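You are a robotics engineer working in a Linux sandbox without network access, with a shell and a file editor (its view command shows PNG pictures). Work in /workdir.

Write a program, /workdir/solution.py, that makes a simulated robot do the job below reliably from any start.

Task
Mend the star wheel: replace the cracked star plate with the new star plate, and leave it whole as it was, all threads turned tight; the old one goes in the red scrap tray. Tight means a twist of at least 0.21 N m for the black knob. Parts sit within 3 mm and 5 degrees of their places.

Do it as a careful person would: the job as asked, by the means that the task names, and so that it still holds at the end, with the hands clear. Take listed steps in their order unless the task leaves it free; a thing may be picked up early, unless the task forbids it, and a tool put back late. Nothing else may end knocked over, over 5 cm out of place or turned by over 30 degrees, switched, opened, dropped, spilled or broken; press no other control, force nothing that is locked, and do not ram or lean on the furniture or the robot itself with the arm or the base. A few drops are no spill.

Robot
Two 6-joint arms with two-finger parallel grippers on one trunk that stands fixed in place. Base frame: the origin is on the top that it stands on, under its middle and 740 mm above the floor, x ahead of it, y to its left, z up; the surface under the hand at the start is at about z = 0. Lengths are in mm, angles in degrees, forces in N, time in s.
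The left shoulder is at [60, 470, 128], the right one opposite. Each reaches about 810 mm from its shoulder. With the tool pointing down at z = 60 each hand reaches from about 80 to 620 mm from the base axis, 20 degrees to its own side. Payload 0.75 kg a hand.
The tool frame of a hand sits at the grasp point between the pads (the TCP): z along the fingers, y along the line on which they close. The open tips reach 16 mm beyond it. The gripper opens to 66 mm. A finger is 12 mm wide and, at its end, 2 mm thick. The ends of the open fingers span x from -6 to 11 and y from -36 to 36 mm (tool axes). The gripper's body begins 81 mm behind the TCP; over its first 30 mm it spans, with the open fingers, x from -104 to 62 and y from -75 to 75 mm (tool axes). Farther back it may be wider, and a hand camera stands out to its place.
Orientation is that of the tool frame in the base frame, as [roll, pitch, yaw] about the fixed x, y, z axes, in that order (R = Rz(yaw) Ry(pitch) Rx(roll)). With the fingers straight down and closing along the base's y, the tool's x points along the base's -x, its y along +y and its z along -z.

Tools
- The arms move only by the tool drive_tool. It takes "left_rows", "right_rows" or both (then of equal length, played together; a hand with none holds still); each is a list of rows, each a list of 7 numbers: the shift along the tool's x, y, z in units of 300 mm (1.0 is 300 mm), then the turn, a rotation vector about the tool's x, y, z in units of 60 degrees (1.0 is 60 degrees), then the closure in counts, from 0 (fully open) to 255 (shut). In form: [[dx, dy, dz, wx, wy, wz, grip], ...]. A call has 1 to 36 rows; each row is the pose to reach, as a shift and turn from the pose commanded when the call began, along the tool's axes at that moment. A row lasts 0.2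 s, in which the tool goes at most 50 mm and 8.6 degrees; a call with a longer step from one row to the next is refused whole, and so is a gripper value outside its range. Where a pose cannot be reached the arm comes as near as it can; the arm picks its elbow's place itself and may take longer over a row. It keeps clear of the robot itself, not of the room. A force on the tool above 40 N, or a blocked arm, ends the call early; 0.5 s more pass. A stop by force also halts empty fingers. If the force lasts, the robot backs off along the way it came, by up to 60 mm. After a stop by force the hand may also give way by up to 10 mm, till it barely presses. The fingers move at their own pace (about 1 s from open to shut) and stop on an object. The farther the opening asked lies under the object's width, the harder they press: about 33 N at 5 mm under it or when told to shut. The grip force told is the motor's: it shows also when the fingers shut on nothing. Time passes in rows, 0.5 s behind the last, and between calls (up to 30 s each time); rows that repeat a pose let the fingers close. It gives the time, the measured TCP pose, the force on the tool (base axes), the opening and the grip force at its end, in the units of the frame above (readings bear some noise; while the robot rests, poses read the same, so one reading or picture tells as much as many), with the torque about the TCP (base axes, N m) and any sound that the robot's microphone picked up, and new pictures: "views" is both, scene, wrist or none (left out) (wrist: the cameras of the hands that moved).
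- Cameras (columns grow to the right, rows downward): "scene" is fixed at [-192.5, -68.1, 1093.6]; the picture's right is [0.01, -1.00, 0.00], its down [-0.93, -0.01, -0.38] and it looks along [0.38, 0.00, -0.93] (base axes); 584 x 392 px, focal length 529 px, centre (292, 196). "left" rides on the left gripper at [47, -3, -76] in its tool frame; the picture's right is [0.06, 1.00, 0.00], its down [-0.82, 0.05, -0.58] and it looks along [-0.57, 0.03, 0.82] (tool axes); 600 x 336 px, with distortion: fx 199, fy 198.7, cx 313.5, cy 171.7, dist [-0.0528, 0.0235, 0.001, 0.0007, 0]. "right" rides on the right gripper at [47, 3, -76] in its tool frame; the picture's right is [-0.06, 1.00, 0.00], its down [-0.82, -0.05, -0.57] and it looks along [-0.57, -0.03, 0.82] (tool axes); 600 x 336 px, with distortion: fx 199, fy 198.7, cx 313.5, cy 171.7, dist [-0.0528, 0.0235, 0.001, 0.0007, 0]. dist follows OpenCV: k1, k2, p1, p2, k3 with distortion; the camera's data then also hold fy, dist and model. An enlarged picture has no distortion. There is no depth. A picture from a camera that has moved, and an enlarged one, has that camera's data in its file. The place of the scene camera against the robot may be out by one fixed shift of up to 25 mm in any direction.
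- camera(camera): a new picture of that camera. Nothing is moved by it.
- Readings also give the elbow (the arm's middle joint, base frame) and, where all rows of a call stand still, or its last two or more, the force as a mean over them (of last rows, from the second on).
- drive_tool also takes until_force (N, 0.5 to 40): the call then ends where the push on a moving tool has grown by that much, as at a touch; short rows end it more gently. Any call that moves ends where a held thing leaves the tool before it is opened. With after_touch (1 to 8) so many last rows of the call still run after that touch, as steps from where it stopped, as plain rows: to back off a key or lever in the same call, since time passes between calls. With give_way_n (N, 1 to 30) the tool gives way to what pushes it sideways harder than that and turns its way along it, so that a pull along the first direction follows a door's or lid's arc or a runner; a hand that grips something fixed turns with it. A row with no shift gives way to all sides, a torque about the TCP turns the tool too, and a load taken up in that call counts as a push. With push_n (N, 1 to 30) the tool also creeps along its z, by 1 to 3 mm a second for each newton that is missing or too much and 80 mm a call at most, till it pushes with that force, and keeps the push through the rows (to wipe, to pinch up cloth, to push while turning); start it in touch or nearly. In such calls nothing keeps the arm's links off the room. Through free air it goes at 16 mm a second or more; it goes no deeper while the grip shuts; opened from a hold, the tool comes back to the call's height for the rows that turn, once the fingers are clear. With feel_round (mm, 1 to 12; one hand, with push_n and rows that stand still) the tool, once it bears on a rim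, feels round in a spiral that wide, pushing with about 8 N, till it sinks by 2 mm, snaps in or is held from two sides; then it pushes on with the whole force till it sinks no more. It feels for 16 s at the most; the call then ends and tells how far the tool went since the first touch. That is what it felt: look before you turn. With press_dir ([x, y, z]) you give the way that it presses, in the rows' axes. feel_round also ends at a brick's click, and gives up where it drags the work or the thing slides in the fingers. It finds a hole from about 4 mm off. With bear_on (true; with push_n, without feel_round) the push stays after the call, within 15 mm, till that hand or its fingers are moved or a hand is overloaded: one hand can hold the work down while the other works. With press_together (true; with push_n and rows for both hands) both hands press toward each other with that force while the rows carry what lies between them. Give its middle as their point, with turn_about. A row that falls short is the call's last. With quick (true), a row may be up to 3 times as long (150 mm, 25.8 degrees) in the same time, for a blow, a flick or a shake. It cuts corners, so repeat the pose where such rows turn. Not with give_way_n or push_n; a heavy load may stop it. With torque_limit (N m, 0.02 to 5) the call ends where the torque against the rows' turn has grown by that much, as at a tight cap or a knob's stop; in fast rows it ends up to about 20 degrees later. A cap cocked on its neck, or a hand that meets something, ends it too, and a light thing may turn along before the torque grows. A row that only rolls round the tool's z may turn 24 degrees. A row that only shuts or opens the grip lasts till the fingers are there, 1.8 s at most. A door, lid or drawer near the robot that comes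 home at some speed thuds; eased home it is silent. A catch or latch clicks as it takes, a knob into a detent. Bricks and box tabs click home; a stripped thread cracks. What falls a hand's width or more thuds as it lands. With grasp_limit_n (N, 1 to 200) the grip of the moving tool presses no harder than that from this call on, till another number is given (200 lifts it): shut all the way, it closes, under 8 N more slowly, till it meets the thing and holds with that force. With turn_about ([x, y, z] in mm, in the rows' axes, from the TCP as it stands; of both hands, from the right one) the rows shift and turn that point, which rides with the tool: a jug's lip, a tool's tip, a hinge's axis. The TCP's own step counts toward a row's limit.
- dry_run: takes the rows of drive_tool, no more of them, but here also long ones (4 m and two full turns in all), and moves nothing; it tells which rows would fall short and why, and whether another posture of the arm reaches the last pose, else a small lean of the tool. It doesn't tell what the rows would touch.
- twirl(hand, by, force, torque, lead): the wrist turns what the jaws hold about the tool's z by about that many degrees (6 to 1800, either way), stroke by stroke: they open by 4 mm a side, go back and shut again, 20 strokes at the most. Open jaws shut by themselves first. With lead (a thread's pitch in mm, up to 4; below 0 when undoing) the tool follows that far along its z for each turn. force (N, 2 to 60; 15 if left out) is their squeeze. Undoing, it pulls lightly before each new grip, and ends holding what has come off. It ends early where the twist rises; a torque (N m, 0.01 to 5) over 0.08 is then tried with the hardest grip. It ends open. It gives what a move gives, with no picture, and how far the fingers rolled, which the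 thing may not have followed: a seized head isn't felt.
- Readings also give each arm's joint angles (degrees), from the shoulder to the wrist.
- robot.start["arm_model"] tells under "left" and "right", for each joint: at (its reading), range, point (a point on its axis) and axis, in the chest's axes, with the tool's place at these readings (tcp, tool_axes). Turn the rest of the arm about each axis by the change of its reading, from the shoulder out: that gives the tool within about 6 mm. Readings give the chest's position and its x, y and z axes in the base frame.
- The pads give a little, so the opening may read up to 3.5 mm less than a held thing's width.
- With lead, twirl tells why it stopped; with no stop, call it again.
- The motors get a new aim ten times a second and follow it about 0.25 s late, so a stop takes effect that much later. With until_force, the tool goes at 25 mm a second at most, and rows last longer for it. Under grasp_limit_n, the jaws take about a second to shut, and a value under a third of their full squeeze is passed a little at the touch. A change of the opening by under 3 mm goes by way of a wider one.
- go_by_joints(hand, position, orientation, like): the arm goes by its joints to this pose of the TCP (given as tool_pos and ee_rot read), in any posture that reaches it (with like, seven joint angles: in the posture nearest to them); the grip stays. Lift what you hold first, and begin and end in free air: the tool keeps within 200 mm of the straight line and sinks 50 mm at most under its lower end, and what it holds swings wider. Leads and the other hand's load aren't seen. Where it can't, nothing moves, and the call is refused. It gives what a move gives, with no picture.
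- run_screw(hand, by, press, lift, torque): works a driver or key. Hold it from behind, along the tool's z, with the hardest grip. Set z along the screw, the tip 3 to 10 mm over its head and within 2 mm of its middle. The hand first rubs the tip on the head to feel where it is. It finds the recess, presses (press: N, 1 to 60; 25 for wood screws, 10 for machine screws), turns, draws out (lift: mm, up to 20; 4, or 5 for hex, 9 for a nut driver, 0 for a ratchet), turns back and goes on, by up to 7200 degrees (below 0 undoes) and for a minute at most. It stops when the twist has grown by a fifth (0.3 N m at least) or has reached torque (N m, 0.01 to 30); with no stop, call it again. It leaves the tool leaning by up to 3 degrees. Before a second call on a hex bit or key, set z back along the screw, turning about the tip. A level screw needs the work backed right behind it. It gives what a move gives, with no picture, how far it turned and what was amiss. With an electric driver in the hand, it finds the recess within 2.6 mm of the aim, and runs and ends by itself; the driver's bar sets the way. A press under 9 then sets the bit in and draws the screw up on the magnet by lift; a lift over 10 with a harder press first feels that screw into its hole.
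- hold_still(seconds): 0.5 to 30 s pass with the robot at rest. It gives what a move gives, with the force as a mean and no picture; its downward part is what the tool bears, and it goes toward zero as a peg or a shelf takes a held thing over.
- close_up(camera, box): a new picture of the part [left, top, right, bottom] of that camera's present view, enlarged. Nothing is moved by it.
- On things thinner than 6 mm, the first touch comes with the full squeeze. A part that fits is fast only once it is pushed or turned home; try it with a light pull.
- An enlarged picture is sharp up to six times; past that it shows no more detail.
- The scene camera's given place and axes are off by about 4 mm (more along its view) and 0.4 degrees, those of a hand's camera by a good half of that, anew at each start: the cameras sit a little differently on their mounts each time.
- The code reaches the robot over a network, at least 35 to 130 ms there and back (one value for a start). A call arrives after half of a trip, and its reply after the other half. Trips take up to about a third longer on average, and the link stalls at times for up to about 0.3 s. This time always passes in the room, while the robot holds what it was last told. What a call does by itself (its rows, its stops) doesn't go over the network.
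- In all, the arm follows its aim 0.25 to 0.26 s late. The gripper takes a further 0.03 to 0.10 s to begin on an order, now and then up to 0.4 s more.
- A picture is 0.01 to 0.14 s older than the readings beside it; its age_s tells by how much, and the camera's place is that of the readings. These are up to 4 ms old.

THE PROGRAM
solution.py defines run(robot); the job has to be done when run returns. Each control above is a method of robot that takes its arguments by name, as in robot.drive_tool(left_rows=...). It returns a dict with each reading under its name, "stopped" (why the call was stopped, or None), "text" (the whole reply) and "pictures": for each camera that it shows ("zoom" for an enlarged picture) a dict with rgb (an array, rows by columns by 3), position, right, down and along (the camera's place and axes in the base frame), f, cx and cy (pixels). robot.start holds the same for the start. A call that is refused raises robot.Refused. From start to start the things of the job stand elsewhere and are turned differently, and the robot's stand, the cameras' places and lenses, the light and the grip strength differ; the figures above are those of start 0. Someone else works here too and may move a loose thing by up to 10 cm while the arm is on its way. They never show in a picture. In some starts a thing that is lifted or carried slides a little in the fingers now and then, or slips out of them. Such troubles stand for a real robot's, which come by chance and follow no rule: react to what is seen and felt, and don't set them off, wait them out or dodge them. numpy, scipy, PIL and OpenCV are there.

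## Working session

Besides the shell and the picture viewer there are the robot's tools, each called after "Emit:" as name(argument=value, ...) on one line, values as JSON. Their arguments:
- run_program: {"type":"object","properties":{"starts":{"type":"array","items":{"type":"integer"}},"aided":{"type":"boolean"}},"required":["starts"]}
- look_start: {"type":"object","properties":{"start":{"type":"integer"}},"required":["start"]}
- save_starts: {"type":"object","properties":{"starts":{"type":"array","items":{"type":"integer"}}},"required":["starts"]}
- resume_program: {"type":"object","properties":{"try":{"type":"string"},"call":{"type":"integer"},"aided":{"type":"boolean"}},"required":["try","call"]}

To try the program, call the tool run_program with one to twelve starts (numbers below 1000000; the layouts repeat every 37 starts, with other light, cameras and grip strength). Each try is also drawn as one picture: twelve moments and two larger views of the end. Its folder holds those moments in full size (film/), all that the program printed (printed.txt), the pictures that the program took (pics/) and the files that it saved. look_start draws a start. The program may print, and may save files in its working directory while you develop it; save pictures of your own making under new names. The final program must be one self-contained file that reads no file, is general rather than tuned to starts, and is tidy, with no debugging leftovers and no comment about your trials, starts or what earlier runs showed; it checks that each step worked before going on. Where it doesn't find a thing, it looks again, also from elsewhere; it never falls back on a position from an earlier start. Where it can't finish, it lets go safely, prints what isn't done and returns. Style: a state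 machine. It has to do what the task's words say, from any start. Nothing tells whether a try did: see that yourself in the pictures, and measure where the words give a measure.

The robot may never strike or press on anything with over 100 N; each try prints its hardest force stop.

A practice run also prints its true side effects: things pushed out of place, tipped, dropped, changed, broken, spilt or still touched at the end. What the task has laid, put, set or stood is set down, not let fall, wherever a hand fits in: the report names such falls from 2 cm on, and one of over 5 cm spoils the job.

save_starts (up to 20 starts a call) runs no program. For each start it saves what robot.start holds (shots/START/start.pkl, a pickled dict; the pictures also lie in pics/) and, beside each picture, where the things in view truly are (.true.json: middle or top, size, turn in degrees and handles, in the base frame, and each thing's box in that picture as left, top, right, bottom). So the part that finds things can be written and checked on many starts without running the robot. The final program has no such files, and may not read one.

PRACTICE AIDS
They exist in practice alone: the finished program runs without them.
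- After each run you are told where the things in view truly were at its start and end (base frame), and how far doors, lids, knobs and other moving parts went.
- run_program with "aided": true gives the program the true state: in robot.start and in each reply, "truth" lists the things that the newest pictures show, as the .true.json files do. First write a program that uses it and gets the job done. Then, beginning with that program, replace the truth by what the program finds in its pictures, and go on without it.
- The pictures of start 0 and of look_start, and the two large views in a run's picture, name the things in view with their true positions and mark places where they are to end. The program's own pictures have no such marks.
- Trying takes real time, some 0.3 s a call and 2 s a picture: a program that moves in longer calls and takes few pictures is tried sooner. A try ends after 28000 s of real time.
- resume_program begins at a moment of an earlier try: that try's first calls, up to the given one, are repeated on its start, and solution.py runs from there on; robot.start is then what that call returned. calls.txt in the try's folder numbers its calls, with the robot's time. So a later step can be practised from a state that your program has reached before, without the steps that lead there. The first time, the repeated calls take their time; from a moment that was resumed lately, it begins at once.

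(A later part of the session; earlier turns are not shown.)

```bash
cd /workdir && sed -n 1,320p src/8_job.py
```

```text
# ---------------------------------------------------------------------------
# The state machine
# ---------------------------------------------------------------------------

SWING = 158.0  # a stroke rolls the hand from this twist on one side to the same on the other
STROKE_TRAVEL = 1.25 * 2 * SWING / 360
TIGHT = 0.42  # N m as read: the 0.21 asked for, with a margin for the wrist's friction
PATIENCE = 24  # fresh starts and setbacks allowed for one task


@dataclass
class Task:
    part: Part
    arm: Arm
    goal: str
    hold: np.ndarray | None = None
    troubles: int = 0

    def __str__(self):
        return f"{self.part.name} to the {self.goal}"


class Job:
    def __init__(self, robot):
        self.arms = [Arm(robot, "right"), Arm(robot, "left")]
        self.wheel = self.scene = None
        self.tasks = []
        self.trouble = "too many attempts"

    def run(self):
        state = self.prepare
        while state:
            try:
                state = state()
            except Setback as setback:
                self.trouble = str(setback)
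                state = self.recover

    @property
    def task(self):
        return self.tasks[0]

    @property
    def part(self):
        return self.task.part

    # -- states: getting to know the place

    def prepare(self):
        for arm in sorted(self.arms, key=lambda arm: abs(arm.tool[1, 3])):
            arm.park()
        for arm in self.arms:
            for yaw in (0, 40, -40):
                arm.move(hand_down(arm.shoulder + (220, 0), 130, yaw))
                if arm.calibrate():
                    break
        return self.find_wheel

    def find_wheel(self):
        """Find the wheel's place, and with it what is amiss in each joint's reading."""
        sightings = []
        for arm in self.arms:
            sightings += self.sight_blue_plate(arm)
            arm.park()

        def misses(unknown):
            top, offsets = upright(unknown[:2], UPPER_SEAT, unknown[2]), unknown[3:].reshape(2, 6)
            terms = [(offsets / (1.5, 1, 1, 3, 3, 3)).ravel()]
            for arm, joints, in_hand in sightings:
                plate = arm.chain.forward(joints + offsets[self.arms.index(arm)])[0] @ in_hand
                plate = turned(plate, 60 * round((unknown[2] - heading(plate[:3, 0])) / 60))
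                terms.append(gap(top, plate) / (0.7, 0.7, 0.7, 0.3, 0.3, 0.3))
            return np.concatenate(terms)

        arm, joints, in_hand = sightings[0]
        first = arm.chain.forward(joints)[0] @ in_hand
        start = np.r_[first[:2, 3], wrap(heading(first[:3, 0]), 120), np.zeros(12)]
        best = optimize.least_squares(misses, start, loss="soft_l1").x
        self.wheel = upright(best[:2], 0, best[2])
        for arm, offsets in zip(self.arms, best[3:].reshape(2, 6)):
            arm.offsets = offsets
        return self.survey

    def survey(self):
        """Find the tray, the new plate and room to lay parts down, and draw up the tasks."""
        views, centre = [], self.wheel[:2, 3]
        for shift in (0, 40):
            for arm in self.arms:
                for lookout in self.lookouts(arm):
                    arm.travel(pose((shift, 0, 0)) @ lookout)
                    views.append(arm.look())
                arm.park()
            tray, red = match_tray(views)
            plates = [match_plate(view, upright(view.camera[:2, 3], STAND_TOP), 280) for view in views]
            new, score = best_of((T, score * (norm(T[:2, 3] - centre) > 130)) for T, score in plates)
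            if red > 0.7 and score > 0.4:
                break
        else:
            raise Setback("the new plate or the tray is not to be seen")
        scene = self.scene = Scene(self.arms, self.wheel, tray, new, views)
        fitter, scrapper = self.nearest_arm(new[:2, 3]), self.nearest_arm(tray[:2, 3])
        for arm in self.arms:
            arm.table = scene.table
        for part in sorted(scene.upper, key=lambda part: -part.kind.radius):
            part.spot = scene.free_spot(part, [fitter])
        self.tasks = [Task(part, fitter, "table") for part in reversed(scene.upper)]
        self.tasks += [Task(scene.cracked, scrapper, "tray")]
        self.tasks += [Task(part, fitter, "wheel") for part in [scene.new] + scene.upper]
        return self.begin_task

    # -- states: taking a part

    def begin_task(self):
        task, part = self.task, self.part
        task.troubles += 1
        if task.troubles > PATIENCE:
            return self.give_up
        arm = self.arm_for(part.middle)
        usual = part.standing and arm is task.arm
        if task.goal == "tray" and arm is task.arm:
            part.spot = self.scene.tray[:3, 3]
        elif arm is not task.arm or not (usual or part.kind is PLATE):
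            part.spot = self.scene.free_spot(part, [task.arm, arm], roomy=True)
        part.pose, task.hold = self.scene.choose_hold(arm, part)
        part.failed += (part.pose @ task.hold,)
        return self.check_spot if task.goal == "table" or not usual else self.take

    def check_spot(self):
        """Make sure that nothing has come to lie where the part is to be laid."""
        arm, part, table = self.arm, self.part, self.scene.table
        for _ in range(4):
            if part.spot[2] > 0:
                break
            arm.travel(arm.vantage(part.spot, 220, 20))
            plain, shown = plain_cells(arm.look())
            taken = shown & ~plain & (distance_from(part.spot) < part.kind.radius + 12)
            taken &= distance_from(part.middle) > part.kind.radius + 20
            if taken.sum() < 25:
                break
            table.bare &= room_in(~taken) > 15
            part.spot = self.scene.free_spot(part, [self.task.arm, arm], roomy=not part.standing)
        return self.take

    def take(self):
        self.arm.jaws(self.part.kind.opening)
        return self.approach_knob if self.part.kind is KNOB and self.part.on_studs else self.pick

    def approach_knob(self):
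        self.arm.travel(raised(self.on_knob(0), 42))
        self.measure_knob()
        screwing = self.task.goal == "wheel" and self.part.pose[2, 3] < THREAD_START - 1
        self.arm.travel(raised(self.on_knob(SWING if screwing else -SWING), 26))
        return self.screw if screwing else self.unscrew

    def unscrew(self):
        arm, knob = self.arm, self.part
        for stroke in range(12):
            self.clasp_knob(-SWING)
            if stroke or knob.pose[2, 3] < THREAD_START - 0.6:
                guard = {"torque_limit": 0.3} if knob.pose[2, 3] > KNOB_SEAT + 3 else {}
                arm.roll(arm.twist(arm.tool) - SWING, sink=-STROKE_TRAVEL, **guard)
            knob.pose = raised(knob.pose, min(STROKE_TRAVEL, THREAD_START - knob.pose[2, 3]))
            if knob.pose[2, 3] > THREAD_START - 0.6 and arm.comes_free():
                return self.lift
            self.swing_back(-SWING)
        raise Setback("the knob does not come off")

    def pick(self):
        arm, part, kind, hold = self.arm, self.part, self.part.kind, self.task.hold
        if kind is PLATE and self.task.goal == "wheel" and arm is self.task.arm and part.pose[2, 3] < 30:
            seat, _ = self.scene.handiest(arm, part, part.seat, kind.hold, kind.fits_every)
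            arm.travel(at_height(seat @ kind.hold, STUD_TOP + 40))
            self.sight_wheel()

        def short_by(distance):
            return part.pose @ hold @ pose((0, 0, -distance))

        if hold is not kind.hold:
            clear = kind.height
        elif kind is SPACER and part.on_studs:
            clear = STUD_TOP + 26 - short_by(0)[2, 3]
        else:
            clear = kind.height + 26 - hold[2, 3]
        arm.travel(short_by(clear + 39))
        if not self.sight_part(part.pose, 12):
            return self.search
        arm.move(short_by(clear))
        arm.settle(short_by(clear), 1.5, 3)
        if not self.sight_part(part.pose, 4):
            return self.search
        odd = kind is PLATE and holes_are_odd(arm.look(), part.pose)
        tips_near_table = hold is not kind.hold or (kind is PLATE and part.pose[2, 3] < 12)
        target = raised(short_by(0), 1.0 if tips_near_table else 0.0)
        arm.move(raised(target, 1), stride=5, until_force=18)
        arm.settle(target, 0.6, 1.0 if kind is PLATE or tips_near_table else 1.8)
        part.pose = turned(part.pose, 60 * odd)
        self.shut()
        return self.lift

    def lift(self):
        arm, part = self.arm, self.part
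        clear = raised(arm.tool, STUD_TOP + 12 - part.pose[2, 3]) if part.on_studs else arm.tool @ pose((0, 0, -25))
        z = clear[2, 3] + part.kind.radius * norm(part.pose[:2, 2])
        arm.move(at_height(clear, min(z, arm.TRAVEL + 40)), stride=5, until_force=28)
        self.sight_load()
        if arm is self.task.arm and self.task.goal == "tray":
            return self.scrap
        return self.mount if arm is self.task.arm and self.task.goal == "wheel" and self.well_held() else self.lay

    # -- states: putting it in its place

    def lay(self):
        part = self.part
        self.set_down(part.spot)
        if not self.sight_part(part.pose, 8):
            return self.search
        return self.end_task if self.task.goal == "table" and part.standing else self.begin_task

    def scrap(self):
        self.sight_tray()
        self.set_down(self.scene.tray[:3, 3])
        return self.check_tray

    def check_tray(self):
        self.sight_tray()
        self.arm.travel(self.arm.vantage(self.part.middle, 170))
        if not self.sight_part(self.part.pose, 12):
            return self.search
        return self.end_task if self.scene.scrapped() else self.begin_task

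    def mount(self):
        arm, part, kind = self.arm, self.part, self.part.kind
        if kind is KNOB:
            seat = upright(part.seat[:2, 3], KNOB_SEAT)
            seat = turned(seat, SWING - arm.twist(seat @ inverse(part.grip)))
        else:
            seat, _ = self.scene.handiest(arm, part, part.seat, inverse(part.grip), kind.fits_every)

        def hand(z, shift=(0, 0)):
            return pose((*shift, 0)) @ at_height(seat, z) @ inverse(part.grip)

        arm.travel(hand(STUD_TOP + 16))
        for shift in [(0, 0), (0, 0)] + [1.5 * toward(angle) for angle in (0, 180, 90, 270)]:
            arm.settle(hand(STUD_TOP + 14), 1.5, 3)
            self.sight_load()
            if not self.well_held():
                return self.lay
            if kind is not PLATE:
                self.sight_wheel()
            arm.move(hand(STUD_TOP + 5, shift))
            arm.settle(hand(STUD_TOP + 5, shift), 0.35, point=part.grip[:3, 3])
            if self.start_thread(hand(THREAD_START, shift)) if kind is KNOB else self.enter(hand(STUD_TOP - 6, shift)):
                break
            arm.move(hand(STUD_TOP + 14), stride=5)
        else:
            raise Setback(f"the {part.name} does not go onto the studs")
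        if kind is KNOB:
            part.pose = at_height(part.seat, THREAD_START - STROKE_TRAVEL)
            self.swing_back(SWING)
            return self.screw
        arm.touch_down(hand(seat[2, 3]))
        part.pose = seat
        self.let_go(STUD_TOP + 40 - arm.tool[2, 3])
        return self.check_seat

    def check_seat(self):
        part = self.part
        if not self.sight_part(part.seat, 4):
            return self.search
        off = gap(part.seat, part.pose)
        if max(norm(off[:2]), off[2], norm(off[3:])) > 2.5:
            raise Setback(f"the {part.name} is not seated")
        return self.end_task

    def screw(self):
        arm, knob = self.arm, self.part
        for _ in range(14):
            self.clasp_knob(SWING)
            left = knob.pose[2, 3] - KNOB_SEAT
            step, limit = (22, 0.25) if left > STROKE_TRAVEL + 0.4 else (9, 0.16)
            tight = arm.roll(arm.twist(arm.tool) + SWING, step, torque_limit=limit) and self.tighten()
            knob.pose = raised(knob.pose, -np.clip(left, 0, STROKE_TRAVEL))
            if tight:
                self.let_go(28)
                self.measure_knob()
                if knob.pose[2, 3] < KNOB_SEAT + 1.2:
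                    return self.end_task
                break
            self.swing_back(SWING)
        self.trouble = "the knob does not go home"
        self.task.troubles += PATIENCE // 4
        self.swing_back(-SWING)
        return self.unscrew if self.task.troubles <= PATIENCE else self.give_up

    def end_task(self):
        done = self.tasks.pop(0)
        if self.tasks:
            return self.begin_task
        if done.goal == "tray":
            return self.finish
        self.tasks = [Task(self.scene.cracked, self.nearest_arm(self.scene.tray[:2, 3]), "tray")]
        self.arm_for(self.scene.tray[:2, 3])
        return self.check_tray

    def finish(self):
        self.arm.park()
        print("The star wheel is mended, and the cracked plate is in the scrap tray.")

    # -- states: when something has gone wrong

    def recover(self):
        if not self.tasks or self.task.troubles > PATIENCE:
            return self.give_up
        self.task.troubles += 1
        arm, part = self.arm, self.part
        arm.relax()
        if part.grip is not None:
            part.pose = arm.tool @ part.grip
            if arm.holding and arm.comes_free():
```

```bash
cd /workdir && sed -n 321,600p src/8_job.py
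```

```text
                return self.lift if self.task.troubles % 4 else self.unload
        with contextlib.suppress(Setback):
            self.let_go(np.clip(150 - arm.tool[2, 3], 5, 60))
        return self.search

    def unload(self):
        """Set the part down by feel, to take it anew."""
        self.put_aside()
        return self.search

    def search(self):
        """Look for the part farther and farther from where it last was."""
        part, tried = self.part, []
        for twist in (0, 70):
            unseen = (self.scene.table.elbow_room > -20) & (PLAN[..., 0] > 30)
            for _ in range(20):
                xy, _ = peak(-distance_from(part.middle) - 1e4 * ~unseen)
                arm = self.arm_for(xy)
                arm.jaws(66)
                arm.travel(arm.vantage(np.maximum(xy, (150, -np.inf)), 305, 20, twist))
                view = arm.look(np.r_[xy, 20], 330)
                if self.spot_plate(view, xy) if part.kind is PLATE else self.spot_small_part(view, tried):
                    return self.begin_task
                unseen &= distance_from(xy) > 80
                if part.kind is not PLATE:
                    view.hide(apply(self.wheel, circle(70, KNOB_SEAT)[0]))
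                    unseen &= room_in(plan(view, 0)[1]) < 25
        self.trouble = f"the {part.name} is nowhere to be seen"
        return self.give_up

    def give_up(self):
        with contextlib.suppress(Setback):
            if self.arm.holding and self.arm.comes_free():
                self.put_aside()
        for arm in self.arms:
            with contextlib.suppress(Setback):
                arm.relax()
                arm.jaws(max(arm.width + 12, 36))
                arm.park()
        print(f"Not finished: {self.trouble}. Left to do: {', '.join(map(str, self.tasks)) or 'all of it'}.")

    # -- looking

    @staticmethod
    def lookouts(arm):
        """Poses from which the hand's camera covers its half of the table."""
        side = np.sign(arm.shoulder[1])
        return [hand_down((x, side * y), 250, side * yaw)
                for x, y, yaw in ((290, 540, 40), (290, 460, 0), (260, 270, 0), (160, 250, 0), (60, 240, 0), (170, 170, -90))]

    def sight_blue_plate(self, arm):
        """The blue plate's pose in the tool's frame, from several of the arm's postures."""
        for lookout in reversed(self.lookouts(arm)):
            arm.travel(lookout)
            image, seen = plan(arm.look(), KNOB_SEAT)
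            blue = is_blue(image) & seen & (PLAN[..., 0] < 380)
            xy, share = peak(ndimage.gaussian_filter(blue.astype(float), 40 / CELL))
            if share < 0.25:
                continue
            sightings = []
            for twist, z in ((0, 200), (50, 170), (-50, 170)):
                arm.travel(arm.vantage(xy, z, 45, twist))
                view = arm.look()
                plate, share = fit_blue_plate(view, xy, UPPER_SEAT)
                if share > 0.6 and lean(plate) < 12:
                    xy = plate[:2, 3]
                    sightings.append((arm, arm.joints, inverse(arm.tool) @ knobs_aligned(view, plate)))
            if len(sightings) > 1:
                return sightings
        raise Setback("the star wheel is not to be seen")

    def sight_wheel(self):
        """Put the arm's pose right by how its camera sees the uppermost plate, or else the hub."""
        shape, known = self.scene.landmark()
        view = self.arm.look()
        for span in (4, 20):
            seen, share = seek(view, shape, known, span, (6, 6, 6, 2, 2, 2))
            if share > 0.55:
                return self.arm.correct(known @ inverse(seen) @ self.arm.tool)
        raise Setback("the wheel does not look as it should")

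    def sight_part(self, guess, span):
        """Look for the part within span of guess, and note its pose if it is there."""
        part, kind = self.part, self.part.kind
        if part.on_studs and (part.seated or kind is not PLATE):
            self.sight_wheel()
        view = self.arm.look(apply(guess, (0, 0, 0.7 * kind.height)), kind.across)
        seen, share = seek(view, kind.shape, guess, span, kind.spread)
        if share > 0.5:
            part.pose = seen
        return share > 0.5

    def sight_load(self):
        """See how the part sits in the hand."""
        arm, part, kind = self.arm, self.part, self.part.kind
        if not arm.holding:
            raise Setback(f"the {part.name} has slipped out")
        view = arm.look(apply(arm.tool @ part.grip, (0, 0, 0.7 * kind.height)), kind.across)
        view.camera = arm.mount
        found = []
        for tip in sorted(range(-49, 50, 7), key=abs):
            found.append(seek(view, kind.shape, pose(turn=(0, tip, 0)) @ part.grip, 7, kind.spread_held))
            if found[-1][1] > 0.7:
                break
        grip, share = best_of(found)
        if share < 0.5:
            raise Setback(f"the {part.name} is not to be seen in the hand")
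        part.grip, part.pose = grip, arm.tool @ grip

    def sight_tray(self):
        """Find the tray anew, looking past the plate if that is in the hand."""
        arm, scene = self.arm, self.scene
        for _ in range(3):
            views = []
            for twist in (50, -50, 0):
                arm.travel(nudged(arm.vantage(scene.tray[:2, 3], 230, 60 * arm.holding), np.r_[0, 0, 0, 0, 0, twist]))
                views.append(arm.look())
                if arm.holding:
                    views[-1].hide(apply(arm.tool @ self.part.grip, circle(PLATE_RADIUS + 3, 5)[0]))
            tray, red = match_tray(views)
            if red < 0.15:
                raise Setback("the tray is not to be seen")
            moved, scene.tray = norm(gap(scene.tray, tray)[:2]), tray
            if moved < 12:
                break

    def spot_plate(self, view, xy):
        """Tell whether the view shows the lost plate near xy, and note its pose."""
        part, scene = self.part, self.scene
        others = [other.pose for other in scene.parts if other.kind is PLATE and other is not part]
        top = STUD_TOP + 15 if norm(xy - self.wheel[:2, 3]) < 180 else 40
        T = find_plate(view, xy, part is scene.blue, others, top)
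        if T is not None:
            part.pose = turned(T, 60 * round(wrap(heading(part.seat[:, 0]) - heading(T[:, 0])) / 60))
            if part is scene.new and lean(T) < 3 and T[2, 3] < STAND_TOP + 8:
                part.spot = np.r_[T[:2, 3], STAND_TOP * (T[2, 3] > STAND_TOP / 2)]
                scene.stand = T[:2, 3] if part.spot[2] else scene.stand
        return T is not None

    def spot_small_part(self, view, tried):
        """Tell whether the view shows the lost spacer or knob, and note its pose."""
        part, scene, eye = self.part, self.scene, view.camera[:3, 3]
        others = [other.middle for other in scene.parts if other.kind is not PLATE and other is not part]

        def open_lead(point):
            return (all(norm(np.cross(other - eye, point - eye)) > 14 * norm(point - eye) for other in others)
                    and sum(norm(hand[:3, 3] - point) < 30 for hand in part.failed) < 5)

        leads = [(place, score - 0.15 * sum(norm(place - old) < 12 for old in tried))
                 for place, score in scene.leads(view, part) if open_lead(place + (0, 0, 14))]
        for place in ranked(lead for lead in leads if lead[1] > 0.32)[:30]:
            tried.append(place)
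            T = identify(self.arm.look(place + (0, 0, 14), 70), part.kind, place)
            if T is not None and open_lead(part.kind.middle(T)):
                part.pose = T
                return True
        return False

    def measure_knob(self):
        """See how high the knob stands on its stud."""
        knob = self.part
        self.sight_wheel()
        view = self.arm.look(apply(knob.pose, (0, 0, KNOB.height)), KNOB.across)
        guess = at_height(knob.seat, knob.pose[2, 3])
        seen, share = seek(view, ring_shape, guess, 4, (0.4, 0.4, 4, 0.3, 0.3, 0.1))
        if share < 0.55:
            raise Setback("the knob is not on its stud")
        knob.pose = upright(seen[:2, 3], seen[2, 3])

    # -- handling

    def nearest_arm(self, xy):
        return min(self.arms, key=lambda arm: norm(arm.shoulder - xy[:2]))

    def arm_for(self, xy):
        """Go on with the task's arm if it reaches a part at xy, or else with the nearest."""
        arm = self.task.arm
        if norm(arm.shoulder - xy[:2]) - self.part.kind.hold[0, 3] > arm.reach(40):
            arm = self.nearest_arm(xy)
        if arm is not self.arm:
            self.arm.park()
            self.arm = arm
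        return arm

    def shut(self):
        arm, part = self.arm, self.part
        arm.jaws(0)
        if not part.kind.widths[0] < arm.width < part.kind.widths[1]:
            raise Setback(f"the fingers have missed the {part.name}")
        part.grip, part.failed = inverse(arm.tool) @ part.pose, ()

    def well_held(self):
        """Whether the part sits straight enough in the hand to be mounted."""
        grip = self.part.grip
        return grip[2, 2] < 0 and (lean(grip) < 3 and norm(grip[:2, 3]) < 2 if self.part.kind is KNOB else lean(grip) < 8)

    def let_go(self, distance):
        """Open the hand without pressing, and draw it back."""
        self.arm.relax()
        self.part.grip = None
        self.arm.jaws(self.part.kind.opening)
        self.arm.move(self.arm.tool @ pose((0, 0, -distance)), stride=10)

    def set_down(self, spot):
        arm, part = self.arm, self.part
        place, _ = self.scene.placing(arm, part, inverse(part.grip), spot)
        arm.travel(raised(place, 45) @ inverse(part.grip))
        self.sight_load()
        arm.settle(raised(place, 40) @ inverse(part.grip), 1.0, 8)
        arm.touch_down(place @ inverse(part.grip))
        part.pose = place
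        self.let_go(55)

    def put_aside(self):
        """Set down what the hand holds without knowing how it sits there."""
        arm, part = self.arm, self.part
        arm.move(at_height(arm.tool, max(arm.tool[2, 3], 145)), stride=5)
        place, _ = self.scene.placing(arm, part, part.kind.hold, part.spot)
        arm.travel(raised(place, 45) @ part.kind.hold)
        arm.touch_down(place @ part.kind.hold, above=20)
        part.pose = place
        self.let_go(55)

    def enter(self, target):
        """Lower the part onto the studs' tips, and tell whether it went over them."""
        arm, part = self.arm, self.part
        arm.move(target, stride=3)
        self.sight_load()
        there = arm.tool @ part.grip
        return there[2, 3] < STUD_TOP - 2.5 and lean(there) < 3

    def on_knob(self, twist):
        xy, z = self.part.pose[:2, 3], self.part.pose[2, 3]
        return upright(xy, z, self.arm.outward(xy) + twist) @ KNOB.hold

    def clasp_knob(self, twist):
        self.measure_knob()
        target = self.on_knob(twist)
        if self.arm.tool[2, 3] > target[2, 3] + 8:
            self.arm.settle(at_height(target, self.arm.tool[2, 3]), 1.5, 3)
            self.arm.move(target, stride=5, until_force=18)
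        self.arm.settle(target, 0.9)
        self.shut()

    def swing_back(self, twist):
        self.arm.relax()
        self.arm.jaws(KNOB.opening)
        self.arm.roll(self.arm.twist(self.arm.tool) - twist)

    def start_thread(self, target):
        """Set the knob on its stud, give it a stroke, and tell whether the thread has taken."""
        arm = self.arm
        arm.touch_down(target, above=3.5)
        arm.roll(arm.twist(arm.tool) + SWING, sink=STROKE_TRAVEL, torque_limit=0.25)
        arm.relax()
        return not arm.comes_free()

    def tighten(self):
        """Turn the seated knob on in small steps, and tell whether it got tight."""
        arm, torques = self.arm, [0.0]
        while len(torques) < 14 and arm.twist(arm.tool) > -SWING - 4:
            arm.roll(3)
            torques.append(arm.torque)
            if min(torques[-2:]) > TIGHT - 0.05 and np.mean(torques[-2:]) > TIGHT:
                arm.lead[5] = 0  # so that relaxing does not turn it back
                return True
        return False


def run(robot):
    Job(robot).run()
```

```bash
cd /workdir && cat tools/spots.py && python3 tools/spots.py 020_start7 020_start5 020_start0 020_start12; ls runs | tail -30
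```

```text
import sys; sys.path.insert(0,'/workdir/tools')
from an import *
import types,time
def build(d):
    s=int(d.split('start')[1])%37
    L=loadlog(d); vs=[e['v'] for e in L if e.get('by')=='survey'] or [e['v'] for e in L[10:20]]
    tr=json.load(open(glob.glob(f'/workdir/shots/{s}/pics/*scene*.true.json')[0])); tr=tr if isinstance(tr,list) else tr['things']
    W=np.array([t for t in tr if t['name']=='blue star plate'][0]['centre'][:2])
    class R: start=pickle.load(open(f'/workdir/shots/{s}/start.pkl','rb'))
    arms=[Arm(R,'right'),Arm(R,'left')]
    tray,_=match_tray(vs)
    plates = [match_plate(view, upright(view.camera[:2, 3], STAND_TOP), 280) for view in vs]
    new, score = best_of((T, score * (norm(T[:2, 3] - W) > 130)) for T, score in plates)
    print(d,new[:3,3],round(score,2),[t['centre'] for t in tr if t['name']=='new star plate'])
    sc=Scene(arms,upright(W,0),tray,new,vs)
    for p in sorted(sc.upper, key=lambda part: -part.kind.radius): p.spot=sc.free_spot(p,[arms[1]])
    return sc,vs
if __name__=='__main__':
  ims=[]
  for d in sys.argv[1:]:
    sc,vs=build(d)
    M=np.zeros(PLAN.shape[:2]+(3,)); best=np.full(PLAN.shape[:2],1e9)
    for v in vs:
        im,seen=plan(v,0); dd=np.where(seen,distance_from(v.camera[:3,3]),1e9); M[dd<best]=im[dd<best]; best=np.minimum(best,dd)
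    M[sc.table.bare]*=(0.75,1,0.75); M[sc.table.elbow_room==0]*=(1,.5,1); M=M.astype(np.uint8)
    px=lambda p: tuple(((p[:2]-PLAN[0,0])/CELL).astype(int).tolist())
    for p in sc.upper:
        cv2.circle(M,px(p.spot),int(p.kind.radius/CELL),(255,0,0),1)
    a=sc.arms[1]
    print([(round(sc.handiest(a,p,p.pose,p.kind.hold,p.kind.fits_every)[1]),round(sc.placing(a,p,p.kind.hold,p.spot)[1]),setattr(p,'pose',upright(p.spot,0)))[:2] for p in reversed(sc.upper)])
    cv2.circle(M,px(sc.free_spot(sc.upper[0],[a,a],True)),4,(0,0,255),-1)
    cv2.circle(M,px(sc.free_spot(sc.upper[0],[a,sc.arms[0]],True)),4,(0,0,0),-1)
    ims.append(M[:300:-1])
  grid(ims,4)
020_start7 [113.18 277.58  24.  ] 0.84 [[109.0, 277.0, 29.0]]
[(-1, 0), (-1, 0), (-1, 0), (-2, -5), (-1, -12), (-1, -1), (-1, 0)]
020_start5 [167.09 215.58  24.  ] 0.88 [[166.0, 215.0, 29.0]]
[(-1, -1), (-1, -1), (-1, -1), (-2, -5), (-1, 0), (-1, 0), (-1, 0)]
020_start0 [245.41 314.51  24.  ] 0.8 [[247.0, 314.0, 29.0]]
[(-1, -1), (-1, 0), (-1, 0), (-2, -7), (-1, 0), (-1, -7), (-1, -1)]
020_start12 [231.72 346.26  24.  ] 0.73 [[231.0, 347.0, 29.0]]
[(-1, -11), (-1, -27), (-1, -2), (-2, -5), (-1, -9), (-1, -31), (-1, -6)]
019_start1
019_start10
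019_start12
019_start13
019_start2
019_start3
019_start4
019_start5
019_start6
019_start7
019_start8
020_start0
020_start1
020_start10
020_start12
020_start13
020_start2
020_start20
020_start3
020_start4
020_start5
020_start7
020_start8
021_start10
022_start10
023_start10
024_start10
025_start12
026_start7
027_start5
```

View /tmp/a.png

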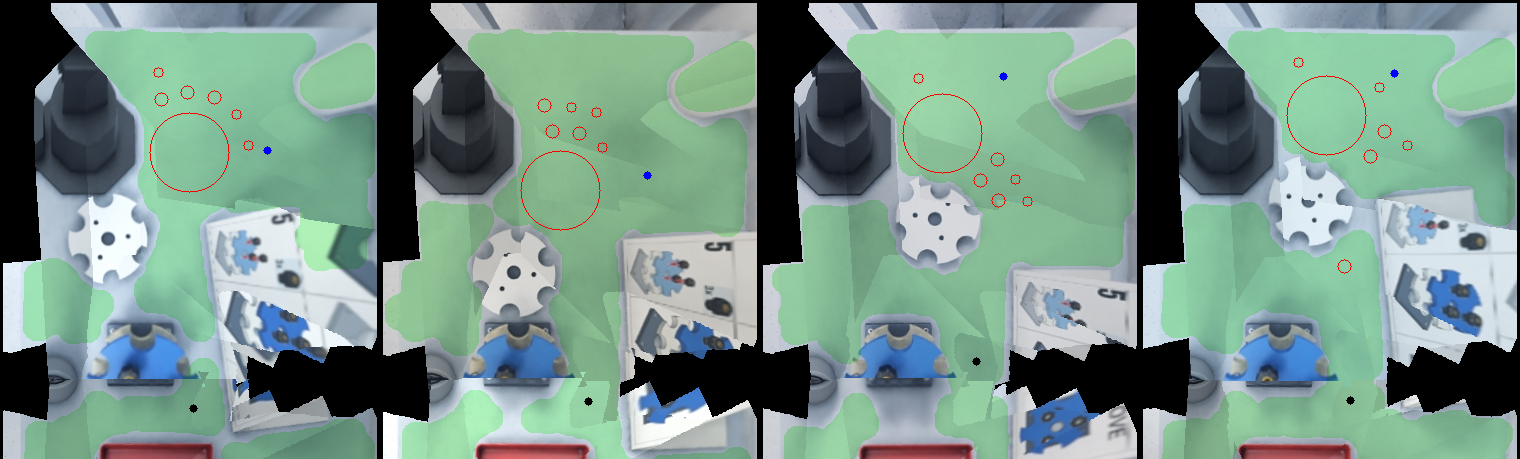

